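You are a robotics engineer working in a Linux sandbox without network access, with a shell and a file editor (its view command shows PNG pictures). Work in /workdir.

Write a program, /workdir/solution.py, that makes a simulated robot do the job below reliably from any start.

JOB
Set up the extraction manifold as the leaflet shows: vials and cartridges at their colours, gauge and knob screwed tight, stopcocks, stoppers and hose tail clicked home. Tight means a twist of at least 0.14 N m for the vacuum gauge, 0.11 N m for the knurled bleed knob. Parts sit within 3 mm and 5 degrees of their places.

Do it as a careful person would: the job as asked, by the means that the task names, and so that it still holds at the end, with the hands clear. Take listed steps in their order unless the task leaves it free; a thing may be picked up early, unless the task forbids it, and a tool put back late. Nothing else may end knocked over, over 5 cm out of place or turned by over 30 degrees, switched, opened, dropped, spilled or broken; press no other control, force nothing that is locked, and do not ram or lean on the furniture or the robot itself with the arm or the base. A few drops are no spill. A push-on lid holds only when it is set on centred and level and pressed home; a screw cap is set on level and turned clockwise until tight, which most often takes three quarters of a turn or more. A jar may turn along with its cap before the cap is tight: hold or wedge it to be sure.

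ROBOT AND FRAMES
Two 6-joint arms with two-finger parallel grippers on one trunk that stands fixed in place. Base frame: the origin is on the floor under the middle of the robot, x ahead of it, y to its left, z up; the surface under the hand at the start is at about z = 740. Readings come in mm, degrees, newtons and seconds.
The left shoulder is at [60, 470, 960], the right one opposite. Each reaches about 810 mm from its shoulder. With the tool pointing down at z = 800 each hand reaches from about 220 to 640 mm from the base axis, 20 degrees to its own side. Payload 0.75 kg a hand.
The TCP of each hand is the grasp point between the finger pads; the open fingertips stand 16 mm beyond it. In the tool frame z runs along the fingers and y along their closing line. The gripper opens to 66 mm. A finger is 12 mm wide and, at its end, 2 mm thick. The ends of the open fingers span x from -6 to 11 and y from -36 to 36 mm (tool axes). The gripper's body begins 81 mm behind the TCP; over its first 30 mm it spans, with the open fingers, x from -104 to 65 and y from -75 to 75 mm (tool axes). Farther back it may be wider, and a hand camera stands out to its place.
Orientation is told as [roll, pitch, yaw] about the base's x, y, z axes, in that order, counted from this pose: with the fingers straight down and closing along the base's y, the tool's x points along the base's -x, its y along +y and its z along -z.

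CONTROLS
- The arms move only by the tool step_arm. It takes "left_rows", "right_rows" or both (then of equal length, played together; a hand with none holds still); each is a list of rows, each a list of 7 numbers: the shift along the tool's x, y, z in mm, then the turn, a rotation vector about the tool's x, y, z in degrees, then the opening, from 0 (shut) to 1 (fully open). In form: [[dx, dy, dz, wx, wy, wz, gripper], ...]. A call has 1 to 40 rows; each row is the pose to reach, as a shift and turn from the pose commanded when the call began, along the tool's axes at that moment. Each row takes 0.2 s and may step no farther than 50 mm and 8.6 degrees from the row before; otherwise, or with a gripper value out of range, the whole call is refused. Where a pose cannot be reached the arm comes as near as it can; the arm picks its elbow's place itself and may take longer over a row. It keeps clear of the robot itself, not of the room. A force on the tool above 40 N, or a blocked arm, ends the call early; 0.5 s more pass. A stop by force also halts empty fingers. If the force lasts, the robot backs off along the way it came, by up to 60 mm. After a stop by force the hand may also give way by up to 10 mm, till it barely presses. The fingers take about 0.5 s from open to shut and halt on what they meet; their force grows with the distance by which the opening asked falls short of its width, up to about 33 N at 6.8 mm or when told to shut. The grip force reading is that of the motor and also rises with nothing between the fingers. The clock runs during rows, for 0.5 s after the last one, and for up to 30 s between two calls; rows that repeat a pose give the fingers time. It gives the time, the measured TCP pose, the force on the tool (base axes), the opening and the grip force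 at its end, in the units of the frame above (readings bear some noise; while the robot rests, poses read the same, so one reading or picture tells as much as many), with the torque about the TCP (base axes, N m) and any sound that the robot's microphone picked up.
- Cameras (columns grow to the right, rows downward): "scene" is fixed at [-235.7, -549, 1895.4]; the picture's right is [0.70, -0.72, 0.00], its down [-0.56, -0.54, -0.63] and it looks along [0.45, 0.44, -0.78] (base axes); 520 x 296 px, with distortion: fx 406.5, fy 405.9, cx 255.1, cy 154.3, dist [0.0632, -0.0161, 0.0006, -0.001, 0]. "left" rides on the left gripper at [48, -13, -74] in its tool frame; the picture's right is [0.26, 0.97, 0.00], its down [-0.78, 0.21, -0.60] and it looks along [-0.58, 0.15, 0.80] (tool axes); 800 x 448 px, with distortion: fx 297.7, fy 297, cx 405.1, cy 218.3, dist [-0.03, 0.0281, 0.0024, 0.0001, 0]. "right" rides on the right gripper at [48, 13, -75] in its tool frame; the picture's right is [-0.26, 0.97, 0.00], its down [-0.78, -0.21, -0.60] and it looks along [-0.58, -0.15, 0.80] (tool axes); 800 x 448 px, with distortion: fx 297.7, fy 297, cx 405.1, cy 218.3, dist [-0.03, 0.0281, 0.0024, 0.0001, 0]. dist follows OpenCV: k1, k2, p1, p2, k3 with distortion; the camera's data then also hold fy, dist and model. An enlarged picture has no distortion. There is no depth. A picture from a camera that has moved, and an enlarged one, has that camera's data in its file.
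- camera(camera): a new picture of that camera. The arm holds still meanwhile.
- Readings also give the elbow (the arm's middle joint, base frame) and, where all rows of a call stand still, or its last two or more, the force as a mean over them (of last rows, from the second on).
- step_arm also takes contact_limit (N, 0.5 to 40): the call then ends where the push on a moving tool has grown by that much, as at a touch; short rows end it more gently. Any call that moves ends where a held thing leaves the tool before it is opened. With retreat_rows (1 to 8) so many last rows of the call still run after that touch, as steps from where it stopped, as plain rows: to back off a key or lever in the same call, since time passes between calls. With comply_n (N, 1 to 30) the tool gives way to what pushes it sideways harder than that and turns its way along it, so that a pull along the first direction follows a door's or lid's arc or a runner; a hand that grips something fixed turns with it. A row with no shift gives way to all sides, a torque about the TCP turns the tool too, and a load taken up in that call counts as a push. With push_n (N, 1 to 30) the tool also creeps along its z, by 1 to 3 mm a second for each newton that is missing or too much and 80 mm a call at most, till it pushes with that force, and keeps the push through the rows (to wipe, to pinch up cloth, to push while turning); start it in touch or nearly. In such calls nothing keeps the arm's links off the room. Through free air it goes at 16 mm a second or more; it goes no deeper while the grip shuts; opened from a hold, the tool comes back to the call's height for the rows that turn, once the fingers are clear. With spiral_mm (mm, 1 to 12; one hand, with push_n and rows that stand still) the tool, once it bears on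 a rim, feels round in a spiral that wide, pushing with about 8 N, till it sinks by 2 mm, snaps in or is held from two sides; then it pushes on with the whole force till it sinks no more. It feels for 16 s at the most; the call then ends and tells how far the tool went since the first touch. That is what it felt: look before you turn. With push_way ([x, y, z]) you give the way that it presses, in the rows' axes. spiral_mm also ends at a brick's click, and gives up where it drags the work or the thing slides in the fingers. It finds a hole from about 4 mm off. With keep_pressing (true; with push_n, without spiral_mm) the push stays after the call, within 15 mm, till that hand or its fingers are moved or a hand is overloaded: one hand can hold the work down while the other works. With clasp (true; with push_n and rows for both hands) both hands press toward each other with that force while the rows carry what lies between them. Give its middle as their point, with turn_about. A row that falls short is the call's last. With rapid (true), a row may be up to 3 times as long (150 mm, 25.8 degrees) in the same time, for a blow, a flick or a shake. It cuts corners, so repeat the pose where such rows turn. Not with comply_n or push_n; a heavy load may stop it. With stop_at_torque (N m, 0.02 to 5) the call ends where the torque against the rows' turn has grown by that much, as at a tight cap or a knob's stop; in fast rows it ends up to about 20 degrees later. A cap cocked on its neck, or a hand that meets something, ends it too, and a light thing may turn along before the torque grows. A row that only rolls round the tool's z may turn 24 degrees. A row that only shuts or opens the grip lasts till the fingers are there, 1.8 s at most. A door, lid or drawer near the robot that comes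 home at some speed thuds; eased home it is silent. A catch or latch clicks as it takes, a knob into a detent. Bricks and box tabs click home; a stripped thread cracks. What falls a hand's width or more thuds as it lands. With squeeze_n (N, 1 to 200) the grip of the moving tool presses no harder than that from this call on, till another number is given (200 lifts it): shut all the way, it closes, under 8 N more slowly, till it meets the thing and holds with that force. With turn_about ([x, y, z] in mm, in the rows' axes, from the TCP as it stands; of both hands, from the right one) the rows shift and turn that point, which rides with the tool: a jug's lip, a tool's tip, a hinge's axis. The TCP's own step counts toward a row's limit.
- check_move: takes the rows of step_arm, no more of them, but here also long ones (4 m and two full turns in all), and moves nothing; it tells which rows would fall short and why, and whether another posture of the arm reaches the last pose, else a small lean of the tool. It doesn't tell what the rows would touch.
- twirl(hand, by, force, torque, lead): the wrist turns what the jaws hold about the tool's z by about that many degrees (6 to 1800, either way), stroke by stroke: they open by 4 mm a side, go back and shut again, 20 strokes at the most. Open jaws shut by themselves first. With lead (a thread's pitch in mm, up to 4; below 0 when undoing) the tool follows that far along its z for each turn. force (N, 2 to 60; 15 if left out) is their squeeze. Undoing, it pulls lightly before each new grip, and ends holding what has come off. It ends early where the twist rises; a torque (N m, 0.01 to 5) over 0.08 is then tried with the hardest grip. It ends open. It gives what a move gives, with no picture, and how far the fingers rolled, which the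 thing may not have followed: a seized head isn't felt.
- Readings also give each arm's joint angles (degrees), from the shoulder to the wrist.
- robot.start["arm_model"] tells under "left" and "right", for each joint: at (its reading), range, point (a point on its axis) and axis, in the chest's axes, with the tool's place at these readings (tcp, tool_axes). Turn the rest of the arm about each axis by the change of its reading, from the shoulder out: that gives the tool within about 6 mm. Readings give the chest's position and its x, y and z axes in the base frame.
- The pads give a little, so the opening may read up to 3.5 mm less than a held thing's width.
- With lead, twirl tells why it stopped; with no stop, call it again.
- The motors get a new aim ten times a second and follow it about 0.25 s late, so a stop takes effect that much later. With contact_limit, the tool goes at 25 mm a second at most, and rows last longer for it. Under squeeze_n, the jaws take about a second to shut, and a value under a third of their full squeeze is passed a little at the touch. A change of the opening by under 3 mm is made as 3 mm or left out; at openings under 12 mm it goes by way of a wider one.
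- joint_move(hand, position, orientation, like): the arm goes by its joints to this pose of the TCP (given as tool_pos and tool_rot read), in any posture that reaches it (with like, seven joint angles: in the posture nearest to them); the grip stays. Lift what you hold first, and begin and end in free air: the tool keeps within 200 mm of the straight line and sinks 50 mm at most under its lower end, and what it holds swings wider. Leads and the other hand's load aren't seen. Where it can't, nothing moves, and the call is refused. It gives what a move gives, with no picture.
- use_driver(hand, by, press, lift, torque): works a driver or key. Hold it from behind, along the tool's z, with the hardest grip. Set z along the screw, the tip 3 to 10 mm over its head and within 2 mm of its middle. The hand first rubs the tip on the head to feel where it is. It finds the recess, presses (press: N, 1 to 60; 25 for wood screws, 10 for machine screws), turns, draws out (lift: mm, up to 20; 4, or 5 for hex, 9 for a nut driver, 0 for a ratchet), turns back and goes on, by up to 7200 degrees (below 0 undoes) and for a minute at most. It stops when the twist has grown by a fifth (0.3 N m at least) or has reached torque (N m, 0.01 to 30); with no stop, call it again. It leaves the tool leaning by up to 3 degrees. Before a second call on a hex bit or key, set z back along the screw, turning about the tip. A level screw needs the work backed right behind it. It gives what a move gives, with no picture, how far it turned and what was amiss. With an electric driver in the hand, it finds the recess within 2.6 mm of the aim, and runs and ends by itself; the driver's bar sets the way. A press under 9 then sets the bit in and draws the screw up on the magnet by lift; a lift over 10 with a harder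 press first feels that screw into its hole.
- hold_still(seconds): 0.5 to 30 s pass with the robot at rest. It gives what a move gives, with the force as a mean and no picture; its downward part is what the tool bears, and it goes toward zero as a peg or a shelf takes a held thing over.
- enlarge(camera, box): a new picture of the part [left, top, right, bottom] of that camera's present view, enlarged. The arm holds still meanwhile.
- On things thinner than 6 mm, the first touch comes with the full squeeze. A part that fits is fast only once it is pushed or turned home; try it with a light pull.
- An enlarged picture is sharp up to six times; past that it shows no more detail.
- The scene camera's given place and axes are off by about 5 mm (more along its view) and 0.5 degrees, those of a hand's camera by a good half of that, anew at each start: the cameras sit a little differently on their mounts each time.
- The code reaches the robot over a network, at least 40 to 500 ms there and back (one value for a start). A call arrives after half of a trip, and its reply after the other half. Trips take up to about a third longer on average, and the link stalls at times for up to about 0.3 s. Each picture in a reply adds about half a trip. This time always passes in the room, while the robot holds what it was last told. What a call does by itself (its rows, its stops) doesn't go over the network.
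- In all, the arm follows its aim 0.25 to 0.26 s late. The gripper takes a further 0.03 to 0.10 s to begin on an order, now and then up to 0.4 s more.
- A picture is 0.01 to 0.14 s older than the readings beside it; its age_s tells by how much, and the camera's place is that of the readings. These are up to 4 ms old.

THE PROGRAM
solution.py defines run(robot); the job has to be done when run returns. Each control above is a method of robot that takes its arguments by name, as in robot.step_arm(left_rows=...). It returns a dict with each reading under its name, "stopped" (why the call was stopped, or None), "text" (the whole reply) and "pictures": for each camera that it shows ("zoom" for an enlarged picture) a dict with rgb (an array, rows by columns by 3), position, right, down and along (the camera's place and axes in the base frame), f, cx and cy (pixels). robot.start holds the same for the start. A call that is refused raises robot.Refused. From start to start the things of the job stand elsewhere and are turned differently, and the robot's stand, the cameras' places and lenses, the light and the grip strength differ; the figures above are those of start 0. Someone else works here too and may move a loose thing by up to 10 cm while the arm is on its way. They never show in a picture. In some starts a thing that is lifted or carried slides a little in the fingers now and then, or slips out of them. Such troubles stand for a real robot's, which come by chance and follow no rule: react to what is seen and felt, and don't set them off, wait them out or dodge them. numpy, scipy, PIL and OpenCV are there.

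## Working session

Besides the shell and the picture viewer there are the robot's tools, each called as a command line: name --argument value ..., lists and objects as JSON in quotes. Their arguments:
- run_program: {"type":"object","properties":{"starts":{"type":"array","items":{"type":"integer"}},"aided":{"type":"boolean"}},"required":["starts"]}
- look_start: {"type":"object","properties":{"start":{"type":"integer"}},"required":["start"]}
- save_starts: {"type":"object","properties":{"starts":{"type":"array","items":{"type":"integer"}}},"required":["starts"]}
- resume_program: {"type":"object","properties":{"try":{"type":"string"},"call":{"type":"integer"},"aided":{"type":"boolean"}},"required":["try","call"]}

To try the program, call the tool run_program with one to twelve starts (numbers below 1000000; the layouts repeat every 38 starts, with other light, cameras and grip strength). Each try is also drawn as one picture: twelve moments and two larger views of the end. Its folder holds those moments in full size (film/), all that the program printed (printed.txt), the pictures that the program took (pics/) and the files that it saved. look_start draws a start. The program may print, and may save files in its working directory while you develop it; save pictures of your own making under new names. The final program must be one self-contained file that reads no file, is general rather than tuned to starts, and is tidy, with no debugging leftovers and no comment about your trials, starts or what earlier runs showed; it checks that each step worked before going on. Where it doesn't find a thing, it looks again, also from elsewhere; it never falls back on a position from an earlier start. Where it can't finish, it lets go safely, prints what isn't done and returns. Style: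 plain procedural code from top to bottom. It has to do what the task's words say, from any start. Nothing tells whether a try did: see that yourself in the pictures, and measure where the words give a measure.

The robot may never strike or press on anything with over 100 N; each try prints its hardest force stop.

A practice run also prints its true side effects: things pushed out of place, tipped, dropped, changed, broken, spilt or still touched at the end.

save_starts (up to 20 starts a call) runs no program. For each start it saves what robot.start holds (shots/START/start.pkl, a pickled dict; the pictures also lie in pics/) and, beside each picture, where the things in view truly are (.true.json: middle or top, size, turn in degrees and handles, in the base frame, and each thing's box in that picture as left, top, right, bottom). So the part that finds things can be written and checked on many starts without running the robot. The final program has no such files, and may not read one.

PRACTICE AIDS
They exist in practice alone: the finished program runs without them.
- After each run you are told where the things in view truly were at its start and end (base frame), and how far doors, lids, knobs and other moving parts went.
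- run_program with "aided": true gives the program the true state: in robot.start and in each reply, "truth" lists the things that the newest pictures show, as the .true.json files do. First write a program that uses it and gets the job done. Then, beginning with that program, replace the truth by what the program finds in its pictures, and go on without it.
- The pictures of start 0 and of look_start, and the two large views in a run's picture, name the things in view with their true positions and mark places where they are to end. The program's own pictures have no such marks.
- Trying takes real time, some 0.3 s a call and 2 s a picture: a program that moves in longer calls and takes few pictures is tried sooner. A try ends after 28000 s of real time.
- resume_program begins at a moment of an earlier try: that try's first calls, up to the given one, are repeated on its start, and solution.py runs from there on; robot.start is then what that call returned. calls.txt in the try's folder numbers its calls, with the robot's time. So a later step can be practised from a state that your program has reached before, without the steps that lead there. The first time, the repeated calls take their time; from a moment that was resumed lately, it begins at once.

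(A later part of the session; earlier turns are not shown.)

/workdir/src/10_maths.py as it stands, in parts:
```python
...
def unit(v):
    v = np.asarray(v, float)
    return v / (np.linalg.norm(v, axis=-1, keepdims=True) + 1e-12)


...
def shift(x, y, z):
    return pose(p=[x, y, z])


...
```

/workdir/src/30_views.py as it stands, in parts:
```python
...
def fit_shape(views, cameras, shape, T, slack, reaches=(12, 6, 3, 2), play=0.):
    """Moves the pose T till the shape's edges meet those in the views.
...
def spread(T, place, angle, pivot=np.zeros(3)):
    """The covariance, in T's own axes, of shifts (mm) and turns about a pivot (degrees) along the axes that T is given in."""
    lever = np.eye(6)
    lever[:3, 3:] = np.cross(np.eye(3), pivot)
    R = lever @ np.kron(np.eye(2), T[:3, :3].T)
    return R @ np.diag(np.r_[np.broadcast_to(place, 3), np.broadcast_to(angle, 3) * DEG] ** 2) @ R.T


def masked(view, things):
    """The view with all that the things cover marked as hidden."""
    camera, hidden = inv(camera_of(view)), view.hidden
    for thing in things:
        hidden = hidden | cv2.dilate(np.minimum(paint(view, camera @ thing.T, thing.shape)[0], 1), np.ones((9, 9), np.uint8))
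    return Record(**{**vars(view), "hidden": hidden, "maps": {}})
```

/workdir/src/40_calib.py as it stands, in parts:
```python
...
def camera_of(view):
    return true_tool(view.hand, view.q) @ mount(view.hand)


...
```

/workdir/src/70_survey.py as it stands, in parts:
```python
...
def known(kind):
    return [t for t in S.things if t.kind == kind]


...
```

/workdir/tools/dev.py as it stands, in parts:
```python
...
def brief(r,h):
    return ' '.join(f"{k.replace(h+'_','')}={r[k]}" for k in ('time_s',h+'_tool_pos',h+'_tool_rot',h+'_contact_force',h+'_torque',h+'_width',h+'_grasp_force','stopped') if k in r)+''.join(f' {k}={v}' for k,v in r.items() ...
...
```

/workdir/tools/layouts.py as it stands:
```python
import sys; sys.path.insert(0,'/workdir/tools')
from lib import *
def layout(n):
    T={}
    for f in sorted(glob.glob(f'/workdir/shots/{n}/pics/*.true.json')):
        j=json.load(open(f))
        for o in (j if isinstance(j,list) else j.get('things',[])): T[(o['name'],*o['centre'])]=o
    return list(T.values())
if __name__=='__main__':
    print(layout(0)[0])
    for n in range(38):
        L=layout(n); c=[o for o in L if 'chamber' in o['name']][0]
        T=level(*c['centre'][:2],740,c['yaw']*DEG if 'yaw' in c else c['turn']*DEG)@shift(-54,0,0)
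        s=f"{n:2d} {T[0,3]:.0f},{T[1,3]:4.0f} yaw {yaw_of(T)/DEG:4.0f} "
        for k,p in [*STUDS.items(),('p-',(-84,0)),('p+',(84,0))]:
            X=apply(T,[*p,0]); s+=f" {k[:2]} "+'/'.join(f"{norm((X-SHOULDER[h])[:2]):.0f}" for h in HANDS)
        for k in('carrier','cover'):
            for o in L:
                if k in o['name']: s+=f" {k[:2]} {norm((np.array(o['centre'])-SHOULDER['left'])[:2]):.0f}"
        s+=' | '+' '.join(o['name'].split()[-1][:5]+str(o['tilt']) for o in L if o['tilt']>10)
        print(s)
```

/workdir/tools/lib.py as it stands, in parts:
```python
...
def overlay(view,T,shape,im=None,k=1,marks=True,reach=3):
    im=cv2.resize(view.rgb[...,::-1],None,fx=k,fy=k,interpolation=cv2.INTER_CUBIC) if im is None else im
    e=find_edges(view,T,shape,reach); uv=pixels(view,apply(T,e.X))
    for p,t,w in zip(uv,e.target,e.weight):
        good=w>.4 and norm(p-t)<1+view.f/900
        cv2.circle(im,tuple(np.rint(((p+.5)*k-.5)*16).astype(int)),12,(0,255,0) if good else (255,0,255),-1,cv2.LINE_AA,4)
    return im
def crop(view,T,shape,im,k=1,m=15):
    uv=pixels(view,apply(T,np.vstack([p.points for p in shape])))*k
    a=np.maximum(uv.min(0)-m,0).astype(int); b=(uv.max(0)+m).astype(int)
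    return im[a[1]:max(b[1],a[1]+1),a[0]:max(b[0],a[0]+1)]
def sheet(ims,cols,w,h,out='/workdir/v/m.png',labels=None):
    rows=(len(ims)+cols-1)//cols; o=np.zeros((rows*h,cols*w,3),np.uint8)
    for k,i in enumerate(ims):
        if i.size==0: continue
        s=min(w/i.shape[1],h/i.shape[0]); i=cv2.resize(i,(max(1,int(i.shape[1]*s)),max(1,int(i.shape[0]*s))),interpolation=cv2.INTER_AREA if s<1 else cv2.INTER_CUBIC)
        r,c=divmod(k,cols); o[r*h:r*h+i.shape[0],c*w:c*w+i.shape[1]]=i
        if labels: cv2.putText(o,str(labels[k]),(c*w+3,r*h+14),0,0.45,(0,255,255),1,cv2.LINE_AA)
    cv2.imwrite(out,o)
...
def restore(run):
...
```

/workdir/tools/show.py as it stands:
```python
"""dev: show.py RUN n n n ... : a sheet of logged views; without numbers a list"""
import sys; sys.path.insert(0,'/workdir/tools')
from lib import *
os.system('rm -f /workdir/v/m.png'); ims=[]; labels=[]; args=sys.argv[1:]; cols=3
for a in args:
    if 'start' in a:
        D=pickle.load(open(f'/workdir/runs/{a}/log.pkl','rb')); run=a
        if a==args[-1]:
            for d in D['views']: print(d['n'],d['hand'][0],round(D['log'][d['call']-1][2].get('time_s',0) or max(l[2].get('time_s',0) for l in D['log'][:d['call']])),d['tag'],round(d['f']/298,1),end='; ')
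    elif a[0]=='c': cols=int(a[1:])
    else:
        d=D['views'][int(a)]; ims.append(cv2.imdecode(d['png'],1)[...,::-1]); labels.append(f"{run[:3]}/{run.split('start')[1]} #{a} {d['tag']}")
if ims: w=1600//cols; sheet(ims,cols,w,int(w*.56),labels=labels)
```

```bash
cd /workdir; grep -v -e arrive -e sight -e seen runs/021_start0/notes.txt | cut -c1-150 | sed -n 8,62p
```

```text
268   inspect green vial [388. 429. 785.] [('upright', 0.93), ('lying', 0.06)]
282   inspect hose tail [258. -78. 765.] [('leaning', 0.87), ('leaning', 0.85), ('lying', 0.78)]
282   off hose tail [-490.56   78.99  -13.92    1.88   95.98    0.62]
282 plan hose tail left tilt -60 height 7.25 grip 2.12 take 3.80 total 10.11 direct 10.11 False
296   refit hose tail 0.62 0.62 126 [-1.64 -3.57  1.49] [1.48 0.02 0.06] [-0.99  0.02 -0.12]
303   closed 14.10 of 16 32.70
305   grip hose tail 4 0.81 129 [ 2.61  0.09 -3.44] [ 0.48 -1.13 -0.77]
305   turn 4.03
316   grip hose tail 1 0.92 118 [ 0.32 -0.04 -0.45] [-0.18  0.49  0.15]
316   plate chamber 0.70 155 [ 0.2  -0.09  0.43 -0.03 -0.02 -0.05] sd [0.18 0.43 0.56 0.14]
325   sink 0 [1.31 0.42 8.36] [-9.8, 1.0, 8.0] 14.10
326   sink 0 [1.42 0.38 8.28] [-12.6, 1.8, 11.9] 14.10
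328   sink 5 [-0.23  1.33  4.16] [-1.2, -0.2, 4.7] 14.10
330   sink 0 [0.73 1.19 2.51] [-6.6, 1.0, 6.1] 14.10
331   press 14 [ 0.65  0.15 -1.05] [-12.4, 2.5, 23.6] 14.10
333   press 19 [ 0.69  0.29 -1.2 ] [-10.9, -0.1, 28.6] 14.10
334   press 23 [ 0.79  0.29 -1.2 ] [-5.8, 1.8, 30.9] 14.10
336   press 27 [ 0.82  0.28 -1.39] [-1.7, 2.7, 34.2] 14.10
336   missed 2.51 [0.57 0.24]
342   grip hose tail 1 0.91 120 [ 0.01 -0.04 -0.01] [0.14 0.01 0.19]
342   plate chamber 0.68 157 [-0.23 -0.22  0.02 -0.06 -0.02  0.08] sd [0.18 0.51 0.59 0.17]
354   sink 0 [1.35 0.26 8.73] [-7.0, 1.3, 6.5] 13.90
355   sink 0 [1.78 0.34 8.43] [-13.7, 1.9, 12.4] 13.90
357   sink 5 [1.42 0.66 7.93] [-5.7, 1.9, 9.4] 13.90
358   sink 10 [0.52 1.49 1.64] [-5.7, 0.0, 10.9] 13.90
360   press 14 [ 0.24  0.11 -0.3 ] [-11.8, 1.1, 21.3] 13.90
362   press 19 [ 0.35  0.1  -0.5 ] [-10.0, 1.2, 28.6] 13.90
363   press 23 [ 0.36  0.18 -0.59] [-8.5, 3.8, 32.6] 13.90
365   press 27 [ 0.46  0.28 -0.7 ] [-11.1, 0.0, 36.8] 13.90
370   refit hose tail 0.91 0.91 136 [-0.12  1.98  1.15] [ 0.49  3.04 -2.93] [-0.05  0.01  1.  ]
370   off hose tail [   1.74    0.94    1.16    3.85    0.91 -137.22]
370   refit hose tail 0.89 0.89 137 [-0.1   0.15 -0.03] [ 0.03  0.37 -0.91] [-0.06  0.01  1.  ]
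383   press 8 [ 2.45 -0.02 -0.84] [-8.7, -1.7, 12.5] 0.00
385   press 16 [ 2.92 -0.01 -1.2 ] [-8.8, -2.2, 21.8] 0.00
386    >> 165 step_arm heard: snap
386   press 22 [ 3.01  0.29 -2.28] [-3.2, -0.3, 27.7] 0.00
392 DONE hose tail
392   off knob [-497.26   18.    -25.85   -2.13   -2.42  -68.38]
392 plan knob left tilt 40 height 20.00 grip 1.48 take 3.19 total 5.05 direct 5.05 False
401   refit knob 0.80 0.80 138 [-0.26  1.38  2.55] [1.61 1.83 1.15] [0.02 0.02 1.  ]
408   closed 24.60 of 25.60 32.80
410   grip knob 1 0.75 155 [ 1.06 -0.05  1.33] [-2.03 -2.75 -2.17]
410   turn 0.99
417   grip knob 1 0.81 151 [ 0.03 -0.08  0.07] [ 0.56 -0.27  0.25]
417   plate chamber 0.78 277 [-1.19  2.32  0.01  0.24 -0.07 -0.54] sd [0.12 0.2  0.1  0.07]
425   sink 0 [ 0.41 -0.56  6.54] [3.1, 0.5, 6.5] 24.60
427   sink 5 [ 0.47 -0.52  6.43] [2.1, 0.1, 9.4] 24.60
428   sink 10 [-0.01 -1.01  5.55] [-8.9, -0.3, 15.2] 24.60
428   missed 5.55 [ 0.4  -0.75]
441   sink 0 [0.38 0.49 4.38] [-0.5, 1.5, 5.5] 24.50
443   sink 0 [ 0.42 -0.16  3.68] [-4.5, 1.7, 7.2] 24.50
444   sink 5 [ 0.53 -0.29  3.57] [0.0, 0.6, 11.6] 24.50
446   sink 10 [ 0.61 -0.32  3.17] [-5.4, 0.1, 15.6] 24.60
447   sink 0 [ 0.54 -0.53  3.37] [-14.5, 2.4, 9.1] 24.60
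449   sink 5 [ 0.71 -0.52  3.27] [-12.2, 2.8, 11.7] 24.60
```

```bash
cd /workdir && grep -e stroke -e truth -e '!!' -e DONE -e '>>' -e missed runs/021_start8/notes.txt | cut -c1-230 | awk '/missed/{m++; next} {if(m)print m" missed"; m=0; print}' | head -50
```

```text
274    >> 120 step_arm stopped in row 5 (left hand): the held thing left the tool; the commanded pose is now the measured one
274 !! the left arm was stopped on its way: stopped in row 5 (left hand): the held thing left the tool; the commanded pose is now the measured one
373    >> 173 step_arm heard: snap
378 DONE hose tail
429 stroke gauge left 5.61 10 0
455   stroke 149.79 0.00 None [-0.3, -0.23, 0.05] [-12.7, 9.5, -1.7] 42.80 [-0.7  -0.24  0.15]
456    truth []
475   stroke 149.82 149.79 None [0.48, 0.57, 0.05] [16.4, -14.6, 6.2] 42.20 [-0.83 -0.97  2.04]
476    truth []
494   stroke 149.80 299.61 None [0.24, 0.06, 0.06] [9.0, -6.9, 0.2] 42.40 [ 0.13  0.56 -3.7 ]
495    truth []
513   stroke 149.72 449.41 None [0.27, 0.09, 0.01] [-1.4, 1.3, -0.1] 42.80 [ 0.31  0.86 -3.98]
514    truth []
532   stroke 149.97 599.13 None [0.34, 0.09, 0.04] [9.5, -8.4, 0.6] 42.40 [ 0.19  0.87 -5.18]
533    truth []
550   stroke 149.65 749.10 None [0.53, 0.32, 0.07] [10.7, -7.9, -0.3] 42.40 [ 0.83  1.73 -7.66]
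551    truth []
570   stroke 149.89 898.75 None [0.32, 0.03, 0.06] [8.8, -6.9, 0.8] 42.80 [ 1.17  1.68 -5.58]
571    truth []
583    >> 259 step_arm stopped in row 11 (left hand): the torque grew by the amount asked; the commanded pose is now the measured one
583   stroke 41.62 1048.64 stopped in row 11 (left hand): the torque grew by the amount asked; the commanded pose is now the measured one [-0.38, -0.15, -0.13] [-9.2, 7.7, 0.5] 42.40 [-1.74  2.21 -7.17]
585    truth []
592    >> 265 step_arm stopped in row 4 (left hand): the torque grew by the amount asked; the commanded pose is now the measured one
592   stroke 1.15 1090.26 stopped in row 4 (left hand): the torque grew by the amount asked; the commanded pose is now the measured one [-0.35, -0.26, -0.2] [-12.0, 9.5, -0.1] 42.40 [-0.72  0.98 -5.87]
593    truth []
596 DONE gauge
647 !! the knob does not sit in its place
6 missed
764 !! the left arm cannot go straight there
10 missed
956 !! the knob does not go into its place
10 missed
1146 !! the knob does not go into its place
10 missed
1331 !! the knob does not go into its place
9 missed
1539    >> 879 step_arm stopped in row 4 (left hand): the force on the tool passed its limit at 40 N (the readings are from after the stop); the commanded pose is now the measured one
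1548 stroke knob left 7.35 6 -10
1569   stroke 89.82 0.00 None [0.38, 0.36, 0.07] [12.6, -15.4, 4.7] 24.50 [-0.87 -1.4   0.63]
1570    truth []
1580   stroke 89.80 89.82 None [-0.13, -0.21, -0.01] [-6.2, 6.1, 0.4] 24.50 [-0.77 -0.57  0.75]
1582    truth []
1592   stroke 89.82 179.62 None [-0.03, -0.01, 0.04] [-0.3, 0.3, -0.2] 24.50 [-0.53  0.07 -2.54]
1593    truth []
1607   stroke 89.81 269.44 None [0.29, 0.27, 0.11] [12.8, -16.8, 1.3] 24.50 [-0.44 -0.94 -2.13]
1608    truth []
1621   stroke 89.84 359.25 None [-0.36, -0.12, 0.06] [-9.0, 9.6, 0.0] 24.50 [-1.12 -1.74 -1.08]
1622    truth []
1634   stroke 89.95 449.09 None [-0.1, -0.2, 0.01] [-3.8, 3.3, 0.3] 24.30 [-0.51 -0.44 -1.69]
1635    truth []
```

```bash
cd /workdir && cat > tools/brief.sh <<'E'
#!/bin/bash
# brief.sh RUN_startN [extra grep pattern]: the main events
grep -e '!!' -e DONE -e '>>' -e missed -e ' plan ' -e '^[0-9]* stroke' -e Error ${2:+-e "$2"} /workdir/runs/$1/notes.txt | sed 's/; the commanded pose is now the measured one//; s/stopped in row [0-9]* ([a-z]* hand)://; s/step_arm//' | cut -c1-${W:-135} | awk '/missed/{m=m" "$3; next} {if(m)print "   missed"m; m=""; print}'
E
chmod +x tools/brief.sh; tools/brief.sh 021_start8 '  stroke' | tail -22;  for n in 7 3; do echo == $n; tools/brief.sh 021_start$n | head -22; done
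```

```text
1569   stroke 89.82 0.00 None [0.38, 0.36, 0.07] [12.6, -15.4, 4.7] 24.50 [-0.87 -1.4   0.63]
1580   stroke 89.80 89.82 None [-0.13, -0.21, -0.01] [-6.2, 6.1, 0.4] 24.50 [-0.77 -0.57  0.75]
1592   stroke 89.82 179.62 None [-0.03, -0.01, 0.04] [-0.3, 0.3, -0.2] 24.50 [-0.53  0.07 -2.54]
1607   stroke 89.81 269.44 None [0.29, 0.27, 0.11] [12.8, -16.8, 1.3] 24.50 [-0.44 -0.94 -2.13]
1621   stroke 89.84 359.25 None [-0.36, -0.12, 0.06] [-9.0, 9.6, 0.0] 24.50 [-1.12 -1.74 -1.08]
1634   stroke 89.95 449.09 None [-0.1, -0.2, 0.01] [-3.8, 3.3, 0.3] 24.30 [-0.51 -0.44 -1.69]
1647   stroke 89.93 539.04 None [0.38, 0.36, 0.13] [11.5, -14.5, 3.0] 24.50 [-0.29 -0.49 -2.7 ]
1659   stroke 89.95 628.97 None [0.22, 0.27, 0.09] [3.1, -3.0, 0.1] 24.50 [-0.63  0.21 -4.47]
1670   stroke 90.02 718.92 None [-0.18, -0.25, -0.05] [-8.5, 9.1, 1.1] 24.50 [-0.66 -0.37 -3.74]
1684   stroke 89.85 808.94 None [0.3, 0.39, 0.14] [10.8, -11.8, 0.1] 24.50 [-0.25  0.38 -4.81]
1698   stroke 89.97 898.80 None [-0.28, -0.34, -0.05] [-16.8, 17.5, -2.9] 24.50 [-0.77 -0.16 -4.75]
1712   stroke 89.96 988.76 None [-0.13, -0.15, -0.03] [-6.4, 6.9, -2.5] 24.50 [-0.85 -0.98 -5.2 ]
1724   stroke 89.88 1078.72 None [-0.16, -0.2, -0.01] [-6.1, 6.1, -0.6] 24.50 [-0.52 -0.57 -4.21]
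1736   stroke 89.82 1168.60 None [0.23, 0.23, 0.07] [5.6, -5.2, 1.0] 24.50 [-0.2   0.18 -4.13]
1749   stroke 89.76 1258.43 None [-0.13, -0.05, 0.01] [-0.1, 1.5, -0.3] 24.50 [-0.21  0.68 -4.88]
1764   stroke 90.05 1348.19 None [0.22, 0.25, 0.1] [2.7, -3.6, 0.3] 24.50 [-0.55 -0.41 -5.71]
1776   stroke 89.86 1438.24 None [-0.03, -0.08, -0.03] [0.5, -0.5, 0.7] 24.50 [-0.55 -0.58 -3.06]
1789   stroke 89.95 1528.10 None [-0.19, 0.03, 0.06] [-5.3, 5.3, 1.2] 24.50 [-0.76 -1.45 -0.49]
1801   stroke 90.03 1618.05 None [0.14, 0.15, 0.03] [5.4, -5.5, -0.3] 24.50 [-0.33  0.03 -6.25]
1814   stroke 89.72 1708.08 None [0.18, 0.23, 0.08] [8.3, -9.3, -0.3] 24.50 [-0.11  0.15 -5.48]
1827   stroke 89.87 1797.80 None [0.14, 0.2, 0.09] [-1.8, 3.2, -0.6] 24.50 [-0.34  0.36 -5.33]
1835 DONE knob
== 7
404 plan hose tail left tilt -50 height 7.25 grip 2.18 take 6.32 total 13.24 direct 13.24 False
   missed 2.78
489    >> 190  heard: snap
492 DONE hose tail
492 plan knob left tilt 30 height 20.00 grip 1.48 take 3.45 total 4.82 direct 4.82 False
   missed 8.15 5.44 5.35 8.70 8.73 8.72 7.37 4.19 7.51 5.17
686 !! the knob does not go into its place
723 plan knob left tilt 10 height 20.00 grip 1.47 take 2.59 total 3.42 direct 3.42 False
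   missed 5.59 5.27 8.56 8.67 8.48 5.56 8.47 4.90 7.96 8.33
910 !! the knob does not go into its place
945 plan knob left tilt 10 height 20.00 grip 1.47 take 2.24 total 3.07 direct 3.07 False
   missed 5.44 8.74 8.82 8.65 8.52 5.65 8.83 8.56 8.68 5.81
1131 !! the knob does not go into its place
1165 plan knob left tilt 0 height 20.00 grip 1.47 take 2.31 total 3.26 direct 3.26 False
   missed 8.49 8.49 5.04 5.37 8.66 8.37 5.69 8.80 8.79 5.76
1362 !! the knob does not go into its place
1397 plan knob left tilt 10 height 20.00 grip 1.47 take 2.31 total 3.15 direct 3.15 False
   missed 5.44 9.10 8.90 8.72 5.25 8.43 5.58 5.75 8.94 5.52
1579 !! the knob does not go into its place
1615 plan knob left tilt 10 height 20.00 grip 1.47 take 2.34 total 3.17 direct 3.17 False
   missed 8.74 5.29 8.55 8.56 8.65 8.65 5.82 6.22 9.50 5.94
1808 !! the knob does not go into its place
== 3
252 !! no grip for the hose tail
270 plan hose tail right tilt -80 height 7.25 grip 1.97 take 4.21 total 18.84 direct inf ('leaning', array([221., -45., 750.]))
317 plan hose tail right tilt 70 height 23.00 grip 3.25 take 5.51 total 10.16 direct 10.16 False
350    >> 158  heard: snap
355 DONE hose tail
355 plan gauge right tilt 20 height 23.40 grip 0.82 take 1.43 total 2.36 direct 2.36 False
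400 stroke gauge right 6.95 7 20
414    >> 192   the torque grew by the amount asked
582    >> 249   the torque grew by the amount asked
592    >> 255   the torque grew by the amount asked
597 DONE gauge
597 plan knob right tilt 10 height 20.00 grip 1.47 take 2.17 total 3.75 direct 3.75 False
   missed 4.06 4.46 4.18 10.16 9.23 6.67 10.89 10.61 10.48 9.04
764 !! the knob does not go into its place
799 plan knob right tilt 20 height 20.00 grip 1.47 take 2.42 total 3.95 direct 3.95 False
   missed 7.88 5.20 7.88 6.95 4.52 4.03 3.73 7.06 6.73
976 !! the knob does not sit in its place
986 plan knob right tilt -10 height 20.00 grip 1.47 take 2.65 total 4.71 direct 4.71 False
   missed 7.12 7.32 7.38 7.87 8.85 8.55 9.59 7.07 7.94
1161    >> 622   the held thing left the tool
1168 !! the knob has not stayed where it was put
1211 !! no grip for the knob
```

```bash
cd /workdir && for n in 21 14; do echo == $n; tools/brief.sh 021_start$n | head -32; done; python - <<'E'
import pickle
D=pickle.load(open('/workdir/runs/021_start8/log.pkl','rb'))
print([ (l[0],len(l[2].get('truth') or [])) for l in D['log'][215:235]])
seen=set()
for l in D['log']:
    for o in l[2].get('truth') or []:
        if 'knob' in o['name'] and l[2].get('time_s',0)>1500 and o['centre'][2] not in seen: seen.add(o['centre'][2]); print(l[2]['time_s'],o)
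print([o for o in D['log'][-1][2].get('truth') or [] ][:1])
E
```

```text
== 21
248 plan hose tail right tilt 100 height 7.25 grip 1.97 take 3.19 total 15.79 direct inf ('leaning', array([305., -13., 750.]))
283 plan hose tail left tilt 60 height 31.00 grip 3.21 take 4.88 total 8.86 direct 8.86 False
   missed 1.16
343    >> 156   the force on the tool passed its limit at 40 N (the readings are from after the stop)
373 !! the hose tail has not clicked home
1018 !! no hose tail is to be found
1191 !! no grip for the hose tail
1301 !! no grip for the hose tail
1321 !! no grip for the hose tail
1840 !! no grip for the hose tail
1858 !! no grip for the hose tail
== 14
341 plan hose tail left tilt -100 height 7.25 grip 1.91 take 2.78 total 16.26 direct inf ('leaning', array([392.,  87., 750.]))
386 !! the hose tail has not stayed where it was put
396 plan hose tail left tilt -60 height 7.25 grip 2.12 take 4.16 total 10.31 direct 10.31 False
442    >> 166  heard: snap
447 DONE hose tail
447 plan gauge left tilt 30 height 28.20 grip 0.99 take 1.82 total 2.97 direct 2.97 False
500 stroke gauge left 4.84 10 -10
523    >> 203   the torque grew by the amount asked
543    >> 209   the torque grew by the amount asked
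700    >> 257   the torque grew by the amount asked
710    >> 263   the torque grew by the amount asked
715 DONE gauge
715 plan knob left tilt 0 height 20.00 grip 1.47 take 2.85 total 4.13 direct 4.13 False
   missed 5.48 5.35 5.18 6.05 6.21 6.30 6.75 6.89 8.35 9.00
910 !! the knob does not go into its place
949 plan knob left tilt 0 height 20.00 grip 1.47 take 2.33 total 3.61 direct 3.61 False
   missed 7.08 7.28 7.05 7.28 4.57 4.37 8.44 5.06 5.47 9.86
1141 !! the knob does not go into its place
1178 plan knob left tilt 0 height 20.00 grip 1.47 take 2.20 total 3.48 direct 3.48 False
   missed 6.70 6.94 9.86 6.96 8.86 9.16
1293 !! the chamber is not where it was
1331 plan knob left tilt 0 height 20.00 grip 1.47 take 2.14 total 3.44 direct 3.44 False
   missed 6.85 6.85 7.03 7.28 7.48 7.50 5.83 7.88 8.43 4.83
1537 !! the knob does not go into its place
1574 plan knob left tilt 0 height 20.00 grip 1.47 take 2.15 total 3.43 direct 3.43 False
   missed 8.23 8.15 4.82 8.80 5.49 5.47 8.27 4.87 7.74 8.90
1780 !! the knob does not go into its place
1822 plan knob left tilt 0 height 20.00 grip 1.47 take 2.22 total 3.59 direct 3.59 False
   missed 6.04 5.52 8.30
1896 !! the chamber is not where it was
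1929 plan knob left tilt 0 height 20.00 grip 1.47 take 2.34 total 3.66 direct 3.66 False
   missed 6.31 5.64 5.85
[('step_arm', 16), ('step_arm', 16), ('step_arm', 16), ('step_arm', 16), ('enlarge', 16), ('step_arm', 16), ('step_arm', 16), ('step_arm', 16), ('step_arm', 16), ('step_arm', 16), ('step_arm', 16), ('enlarge', 16), ('step_arm', 16), ('step_arm', 16), ('step_arm', 16), ('step_arm', 16), ('step_arm', 16), ('step_arm', 16), ('enlarge', 16), ('step_arm', 16)]
[{'name': 'glass manifold chamber', 'centre': [410.0, 194.0, 797.0], 'size': [348.0, 110.0, 115.0], 'yaw': -55.0, 'tilt': 0, 'foot_top_z': [740.0, 855.0]}]
```

```bash
cd /workdir && for n in 3 14; do grep '  stroke' runs/021_start$n/notes.txt | sed 's/stopped in.*measured one/STOP/' | cut -c1-110; echo; done; sed -n '/^283 plan/,/^4[0-9][0-9] /p' runs/021_start21/notes.txt | grep -v arrive | cut -c1-150; python tools/show.py 021_start8 | tr ';' '\n' | awk '$3>420 && $3<600 || $3>1530' | tr '\n' ';' | cut -c1-900; python -c "
import sys; sys.path.insert(0,'tools')
from layouts import *
print({o['name']:o['size'] for n in range(12) for o in layout(n) if o['tilt']<3})"
```

```text
414   stroke 23.74 0.00 STOP [0.27, -0.23, -0.14] [-15.5, -9.2, -4.4] 42.50 [0.96 0.01 1.46]
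434   stroke 105.04 23.74 None [-0.08, 0.39, -0.02] [10.6, 10.2, 5.3] 42.50 [ 2.22 -0.51  2.98]
451   stroke 104.94 128.78 None [-0.37, 0.23, -0.13] [11.4, 12.2, 4.1] 42.20 [ 2.18 -0.29  1.38]
466   stroke 104.80 233.72 None [0.16, -0.31, 0.11] [-1.1, -1.8, -0.8] 42.50 [ 2.71 -0.72  0.2 ]
481   stroke 104.91 338.51 None [-0.18, 0.37, -0.07] [10.7, 8.5, 0.1] 42.80 [ 2.13 -0.5  -1.25]
496   stroke 104.95 443.43 None [-0.3, 0.18, -0.07] [11.8, 12.0, 1.9] 42.20 [ 2.46 -0.55 -1.22]
512   stroke 104.58 548.38 None [0.03, -0.41, 0.15] [-9.4, -12.2, -0.7] 42.50 [ 2.03 -0.8  -2.05]
525   stroke 105.05 652.97 None [0.19, -0.43, 0.08] [-13.4, -14.2, 0.9] 42.80 [ 1.35 -1.05 -1.99]
542   stroke 104.88 758.01 None [0.12, -0.34, 0.04] [-4.1, -5.9, 0.6] 42.20 [ 2.14 -0.54 -2.53]
559   stroke 105.32 862.90 None [0.47, -0.15, 0.07] [-9.2, -11.7, -0.7] 42.50 [ 0.94 -0.79 -4.45]
573   stroke 105.36 968.21 None [0.31, 0.16, 0.03] [0.8, -1.3, -2.0] 42.80 [ 0.04 -1.23 -9.83]
582   stroke 8.16 1073.57 STOP [0.39, -0.39, -0.36] [-16.4, -11.0, -0.1] 42.20 [-0.4  -0.69 -5.27]
592   stroke 24.03 1081.72 STOP [0.25, -0.31, -0.09] [-12.0, -7.4, 0.1] 42.20 [ 0.78  0.92 -3.7 ]

523   stroke 43.77 0.00 STOP [-0.13, 0.2, -0.17] [-1.7, 5.5, 0.1] 42.50 [-0.48 -0.68  0.39]
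543   stroke 88.67 43.77 STOP [0.22, 0.16, -0.2] [-1.6, 2.6, -0.7] 42.20 [-2.11  0.5  -1.43]
568   stroke 149.57 132.44 None [-0.46, 0.15, -0.03] [-1.5, 2.7, 0.0] 42.20 [-1.65  2.16 -1.74]
592   stroke 149.76 282.01 None [-0.34, 0.23, 0.01] [-1.0, 2.2, 0.4] 42.50 [-2.15  2.24 -2.75]
615   stroke 150.15 431.77 None [0.25, -0.06, 0.05] [-0.3, 0.5, 1.1] 42.80 [-1.39  2.   -4.53]
638   stroke 149.92 581.92 None [0.32, 0.15, 0.11] [1.3, -3.4, 1.5] 42.20 [-2.25  2.46 -4.87]
661   stroke 150.03 731.84 None [0.26, 0.08, 0.07] [1.7, -2.5, 0.4] 42.50 [-0.82  1.93 -5.15]
684   stroke 149.52 881.87 None [-0.05, 0.44, 0.08] [2.1, -3.6, -0.6] 42.80 [-2.33  2.42 -6.06]
700   stroke 49.97 1031.39 STOP [-0.05, 0.09, -0.05] [-1.8, 2.9, -0.2] 42.20 [-0.66  0.24 -5.34]
710   stroke 1.18 1081.36 STOP [-0.33, -0.05, -0.16] [-0.8, 1.9, -0.2] 42.50 [-0.1   0.31 -4.78]

283 plan hose tail left tilt 60 height 31.00 grip 3.21 take 4.88 total 8.86 direct 8.86 False
295   refit hose tail 0.89 0.89 163 [-0.08 -0.2  -1.89] [-0.34  0.72  0.04] [-0.99 -0.   -0.12]
301   closed 7.80 of 10 32.30
303   grip hose tail 1 0.90 123 [0.06 0.13 1.54] [ 1.53 -0.48  0.46]
303   turn 2.06
311   grip hose tail 1 0.90 132 [1.04 0.16 0.19] [0.75 0.38 0.75]
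311   plate chamber 0.72 212 [-0.3  -0.56  2.5   0.21  0.51 -0.05] sd [0.05 0.21 0.22 0.05]
317   sink 0 [ 0.66 -1.07  8.94] [-3.7, 3.6, 4.5] 7.80
319   sink 5 [-0.81  0.87  1.16] [0.2, 0.3, 4.7] 7.80
320   press 14 [ 0.49 -0.1  -0.2 ] [-6.3, 9.2, 21.3] 7.80
322   press 19 [-0.14  0.58 -5.1 ] [-3.5, 6.0, 23.4] 7.80
323   press 23 [ -2.71   1.07 -14.16] [-5.9, 7.5, 24.2] 7.80
325   press 27 [ -3.21   1.34 -16.2 ] [-4.2, 7.5, 27.7] 7.80
325   missed 1.16 [ 0.2  -0.09]
330   grip hose tail 6 0.53 103 [-7.68  0.11 -4.74] [-0.8  -5.14 -0.22]
330   plate chamber 0.73 237 [-0.38 -0.55  0.09  0.02  0.05  0.09] sd [0.05 0.21 0.24 0.05]
337   sink 0 [1.13 0.79 4.56] [-9.2, 14.1, 6.5] 7.80
339   sink 0 [1.65 0.4  3.65] [-7.1, 9.4, 4.7] 7.80
340   sink 5 [ 0.43  2.69 -5.28] [-7.4, 11.5, 7.4] 7.80
342   press 14 [ 0.98 -1.18 -0.35] [-9.4, 10.0, 21.2] 7.80
343    >> 156 step_arm stopped in row 4 (left hand): the force on the tool passed its limit at 40 N (the readings are from after the stop); the comman
343   press 19 [-2.42 -3.44 -4.6 ] [-2.9, 2.3, 1.8] 0.00
349   refit hose tail 0.62 0.62 159 [-0.28 -2.7   1.11] [ 2.43 -0.08 -0.75] [0.   0.05 1.  ]
349   off hose tail [ 2.61 -0.71  1.14  2.24  1.2  59.34]
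349   refit hose tail 0.62 0.62 159 [0.02 0.04 0.18] [ 0.06 -0.59  1.42] [0.01 0.05 1.  ]
362   press 8 [ -3.49   4.   -21.57] [2.3, -3.6, 3.4] 0.00
363   press 16 [ -6.5    7.06 -38.49] [0.7, -2.0, 8.3] 0.00
365   press 22 [ -6.19   7.05 -38.39] [-7.3, 10.1, 16.5] 0.00
366   press 27 [ -6.09   7.15 -38.39] [-1.6, 2.4, 22.0] 0.00
368   press 32 [ -6.33   6.81 -38.27] [-9.0, 12.2, 28.4] 0.00
373 !! the hose tail has not clicked home
382   inspect hose tail [549. -33. 801.] [('leaning', 0.42), ('upright', 0.41), (None, 0.37)]
386   plate chamber 0.76 151 [ 0.27  0.4  -3.02 -0.21 -0.53  0.13] sd [0.2  0.53 0.33 0.16]
415   inspect hose tail [ 489. -156.  766.] [('leaning', 0.35), ('upright', 0.32), ('lying', 0.31)]
 68 r 429 gauge 2.9; 69 l 440 gauge 2.6; 70 l 456 gauge 2.0; 71 l 476 gauge 2.0; 72 l 495 gauge 2.0; 73 l 514 gauge 2.0; 74 l 533 gauge 2.0; 75 l 551 gauge 2.0; 76 l 571 gauge 2.0; 77 l 585 gauge 2.0; 78 l 593 gauge 2.0; 146 l 1548 knob 3.1; 147 l 1555 knob 3.1; 148 l 1570 knob 2.0; 149 l 1582 knob 2.0; 150 l 1593 knob 2.0; 151 l 1608 knob 2.0; 152 l 1622 knob 2.0; 153 l 1635 knob 2.0; 154 l 1648 knob 2.0; 155 l 1660 knob 2.0; 156 l 1671 knob 2.0; 157 l 1685 knob 2.0; 158 l 1699 knob 2.0; 159 l 1713 knob 2.0; 160 l 1725 knob 2.0; 161 l 1738 knob 2.0; 162 l 1750 knob 2.0; 163 l 1765 knob 2.0; 164 l 1777 knob 2.0; 165 l 1790 knob 2.0; 166 l 1802 knob 2.0; 167 l 1815 knob 2.0; 168 l 1828 knob 2.0;
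{'glass manifold chamber': [348.0, 110.0, 115.0], 'vial carrier': [220.0, 90.0, 96.0], 'manifold cover': [240.0, 110.0, 64.0], 'red collection vial': [28.0, 28.0, 92.0], 'red extraction cartridge': [27.0, 27.0, 85.0], 'yellow collection vial': [28.0, 28.0, 92.0], 'yellow extraction cartridge': [27.0, 27.0, 85.0], 'green collection vial': [28.0, 28.0, 92.0], 'green extraction cartridge': [27.0, 27.0, 85.0], 'blue collection vial': [28.0, 28.0, 92.0], 'blue extraction cartridge': [27.0, 27.0, 85.0], 'stopcock': [12.0, 20.0, 38.0], 'port stopper': [13.0, 13.0, 26.0]}
```

```bash
cd /workdir && cat > /tmp/a.py <<'E'
import sys; sys.path.insert(0,'/workdir/tools')
from lib import *
D,V=restore('021_start8'); c=known('chamber')[0]; k=known('knob')[0]; ims=[]
for n in list(range(147,169)):
    v=V[n]; C=camera_of(v)
    f=fit_shape([masked(v,known('knob')+known('gauge')+known('hose tail'))],[C],c.shape,c.T,spread(c.T,[3,3,.3],[.1,.1,1]),(16,8,4,3,2))
    T=f.T@shift(*STUDS['knob'],44); g=fit_shape([v],[C],k.shape,T,spread(T,[1.5,1.5,4],[.3,.3,.1]),(20,12,6,3,2))
    d=gap(f.T@shift(*STUDS['knob'],40),g.T)[:3]; sight=inv(f.T)[:3,:3]@unit(g.T[:3,3]-C[:3,3]); 
    print(n,round(f.share,2),round(g.share,2),d,'on axis z',round(d[2]-sight[2]*dot(d[:2],sight[:2])/dot(sight[:2],sight[:2]),2),end=' | ' if n%2 else '\n')
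    if n in(147,150,156,160,164,168): ims.append(crop(v,inv(C)@g.T,k.shape,overlay(v,inv(C)@g.T,k.shape,k=2),2,60))
os.system('rm -f /workdir/v/m.png'); sheet(ims,3,450,400)
E
python /tmp/a.py
```

```text
147 0.62 0.75 [0.72 0.04 9.54] on axis z 11.23 | 148 0.67 0.62 [-0.11 -0.72  8.09] on axis z 8.91
149 0.71 0.65 [-0.13 -0.59  8.7 ] on axis z 9.23 | 150 0.69 0.6 [-0.54 -0.49  9.38] on axis z 8.65
151 0.7 0.61 [-0.19 -0.61  8.48] on axis z 8.87 | 152 0.72 0.66 [-0.24 -0.59  8.22] on axis z 8.42
153 0.72 0.61 [-0.42 -0.49  8.36] on axis z 7.93 | 154 0.7 0.62 [-0.34 -0.48  7.93] on axis z 7.71
155 0.72 0.58 [-0.31 -0.54  7.61] on axis z 7.58 | 156 0.71 0.61 [-0.36 -0.47  7.37] on axis z 7.06
157 0.76 0.65 [-0.42 -0.43  7.06] on axis z 6.54 | 158 0.74 0.61 [-0.24 -0.49  6.67] on axis z 6.74
159 0.74 0.66 [-0.37 -0.4   6.17] on axis z 5.68 | 160 0.72 0.61 [-0.23 -0.53  5.99] on axis z 6.13
161 0.74 0.58 [-0.24 -0.54  5.55] on axis z 5.69 | 162 0.72 0.57 [-0.3  -0.51  5.44] on axis z 5.38
163 0.71 0.59 [-0.15 -0.51  5.03] on axis z 5.39 | 164 0.73 0.64 [-0.53 -0.42  5.11] on axis z 4.21
165 0.73 0.64 [-0.17 -0.45  4.43] on axis z 4.65 | 166 0.74 0.64 [-0.63 -0.38  4.68] on axis z 3.48
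167 0.74 0.56 [-0.43 -0.43  4.1 ] on axis z 3.54 | 168 0.69 0.61 [-0.19 -0.5   3.53] on axis z 3.78
```

View /workdir/v/m.png

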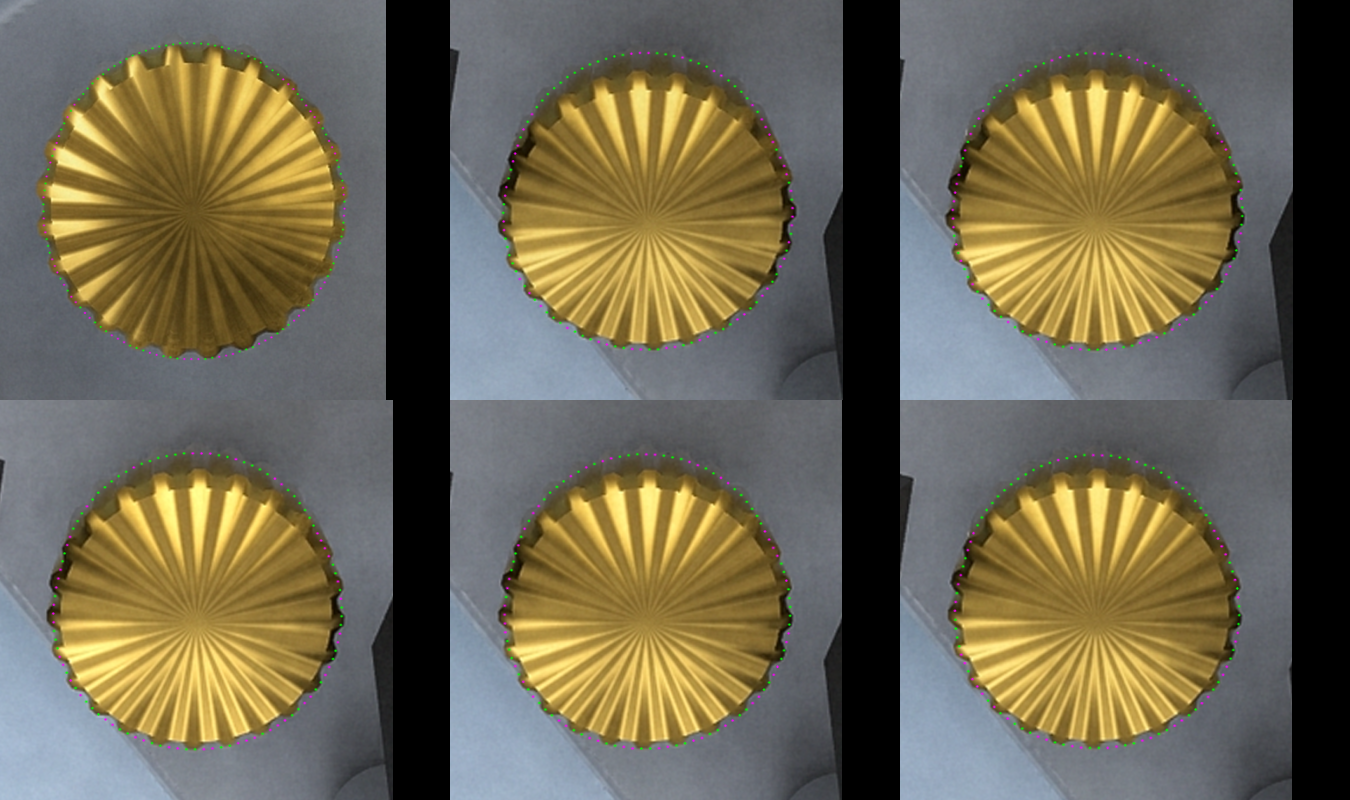

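```bash
cd /workdir && grep '>> 156' runs/021_start21/notes.txt; python tools/show.py 021_start21 | tr ';' '\n' | awk '$3>300 && $3<390' | tr '\n' ';'; echo; sed -n '/^21[0-9] /,/^317 /p' runs/021_start3/notes.txt | grep -v -e arrive -e sight| cut -c1-150 | tail -22;  sed -n '/^1161/,$p' runs/021_start3/notes.txt | cut -c1-150 | head -16; sed -n '/^26[0-9] /,/^34[0-9] /p' runs/021_start8/notes.txt | cut -c1-150 | head -14
```

```text
343    >> 156 step_arm stopped in row 4 (left hand): the force on the tool passed its limit at 40 N (the readings are from after the stop); the commanded pose is now the measured one
 52 l 303 hose tail 2.5; 53 l 311 hose tail 2.5; 54 l 311 hose tail 1.5; 55 l 330 hose tail 2.5; 56 l 330 hose tail 1.5; 57 l 349 hose tail 3.1; 58 l 349 hose tail 3.1; 59 l 378 hose tail 3.4; 60 l 382 hose tail 3.4; 61 l 386 hose tail 1.0; 62 l 389 hose tail 1.8;
214 seen stopcock lying 0.89 [ 418. -414.  746.] 90
214 seen stopcock plugged 0.88 [ 439. -279.  769.] 0
214 seen stopcock plugged 0.87 [ 439. -234.  768.] 1
214 seen stopper plugged 0.60 [ 379. -234.  764.] 1
214 seen stopper plugged 0.55 [ 378. -191.  765.] 2
214 seen hose tail leaning 0.84 [ 347. -148.  747.] 98
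252   inspect hose tail [ 347. -148.  747.] [('leaning', 0.77), ('leaning', 0.77), ('lying', 0.72)]
252 seen hose tail leaning 0.77 [ 346. -156.  748.] 98
252   off hose tail [ 63.37 -89.84 -28.07  61.73  82.34 -52.61]
252 !! no grip for the hose tail
270   inspect hose tail [ 346. -156.  748.] [('lying', 0.76), ('leaning', 0.75), ('lying', 0.71)]
270 seen hose tail lying 0.76 [ 349. -151.  747.] 89
270   off hose tail [ 56.21 -87.81 -32.34  50.47  77.57 -51.85]
270 plan hose tail right tilt -80 height 7.25 grip 1.97 take 4.21 total 18.84 direct inf ('leaning', array([221., -45., 750.]))
280   refit hose tail 0.69 0.69 156 [-0.66  0.03  1.08] [-0.42  1.38  0.16] [-1.   -0.   -0.01]
285   closed 13.90 of 16 32.70
288   grip hose tail 1 0.73 122 [-0.71 -0.28  0.61] [ 0.7  -1.86  0.37]
288   turn 1.36
296   grip hose tail 1 0.91 128 [ 0.29  0.14 -0.6 ] [-0.38 -1.39 -1.18]
302   sink 0 [1.05 1.31 0.77] [0.4, 0.6, 4.4] 13.90
306   refit hose tail 0.65 0.65 162 [-2.05  0.36  0.17] [-0.45 -0.12 -0.24] [-0.96 -0.25 -0.12]
317   inspect hose tail [236. -36. 747.] [('leaning', 0.94), ('lying', 0.81), ('leaning', 0.79)]
1161    >> 622 step_arm stopped in row 4 (right hand): the held thing left the tool; the commanded pose is now the measured one
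1161   sink 0 [-2.38  0.33  0.82] [-2.3, -2.7, -1.2] 0.00
1162   sink 0 [-2.76 -0.77 -6.06] [1.0, 0.2, 4.1] 0.00
1168   refit knob 0.00 0.04 130 [-1.79  1.01 -0.18] [-0.    0.08  3.79] [0. 0. 1.]
1168 !! the knob has not stayed where it was put
1176   inspect knob [444. -43. 796.] [('upright', 0.14), ('lying', 0.07), ('inverted', 0.07)]
1179   plate chamber 0.61 97 [-0.08 -0.58  0.38  0.26 -0.06 -0.02] sd [1.05 0.87 4.29 0.27]
1202   inspect knob [401. -20. 752.] [('inverted', 0.59), ('leaning', 0.45), ('upright', 0.45)]
1202 seen knob inverted 0.59 [403. -24. 752.] 177
1211   inspect knob [403. -24. 752.] [('inverted', 0.81), ('inverted', 0.68), ('upright', 0.52)]
1211 seen knob inverted 0.81 [404. -24. 753.] 178
1211   off knob [ -17.76  -39.51  -18.87  128.51 -122.08    0.39]
1211 !! no grip for the knob
1223   inspect knob [404. -24. 753.] [('inverted', 0.87), ('inverted', 0.73), ('upright', 0.71)]
1223 seen knob inverted 0.87 [404. -24. 752.] 176
1223   off knob [ -17.96  -39.36  -19.91  120.8  -127.48    1.19]
262   refit hose tail 0.83 0.83 94 [-0.25  1.15 -1.15] [2.16 0.6  0.18] [-1.    0.01 -0.06]
267   arrive [-0.31 -0.85  0.45]
268   arrive [0.5  0.08 0.22]
269   closed 7.80 of 10 32.70
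272   grip hose tail 6 0.68 41 [-0.63  0.04  0.35] [ 0.06  0.6  -0.31]
272   turn 1.06
274    >> 120 step_arm stopped in row 5 (left hand): the held thing left the tool; the commanded pose is now the measured one
274 !! the left arm was stopped on its way: stopped in row 5 (left hand): the held thing left the tool; the commanded pose is now the measured one
287   inspect hose tail [241. -25. 895.] [('leaning', 0.73), ('lying', 0.58), ('leaning', 0.58)]
287 seen hose tail leaning 0.73 [218. -31. 744.] 96
287   off hose tail [ -73.02 -240.83  -33.43  107.16   42.98  -96.39]
287 plan hose tail left tilt 100 height 7.25 grip 1.97 take 4.05 total 16.17 direct inf ('leaning', array([255.,  38., 750.]))
296   refit hose tail 0.90 0.90 138 [-0.3   0.91  0.85] [4.8  0.55 0.52] [-0.99 -0.   -0.12]
300   arrive [ 0.3  -1.22  0.59]
```

```bash
cd /workdir && python tools/show.py 021_start3 | tr ';' '\n' | awk '$3>230 && $3<285 || $3>1200' | head -9 | tr '\n' ';'; python tools/show.py c4 021_start21 54 56 57 59 60 021_start3 43 44 45
```

```text
 46 r 248 hose tail 3.4; 47 r 252 hose tail 3.4; 48 r 265 hose tail 3.4; 49 r 270 hose tail 3.4; 50 r 280 hose tail 3.1; 124 r 1202 knob 3.4; 125 r 1207 knob 3.4; 126 r 1211 knob 3.4; 127 r 1219 knob 3.4;
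```

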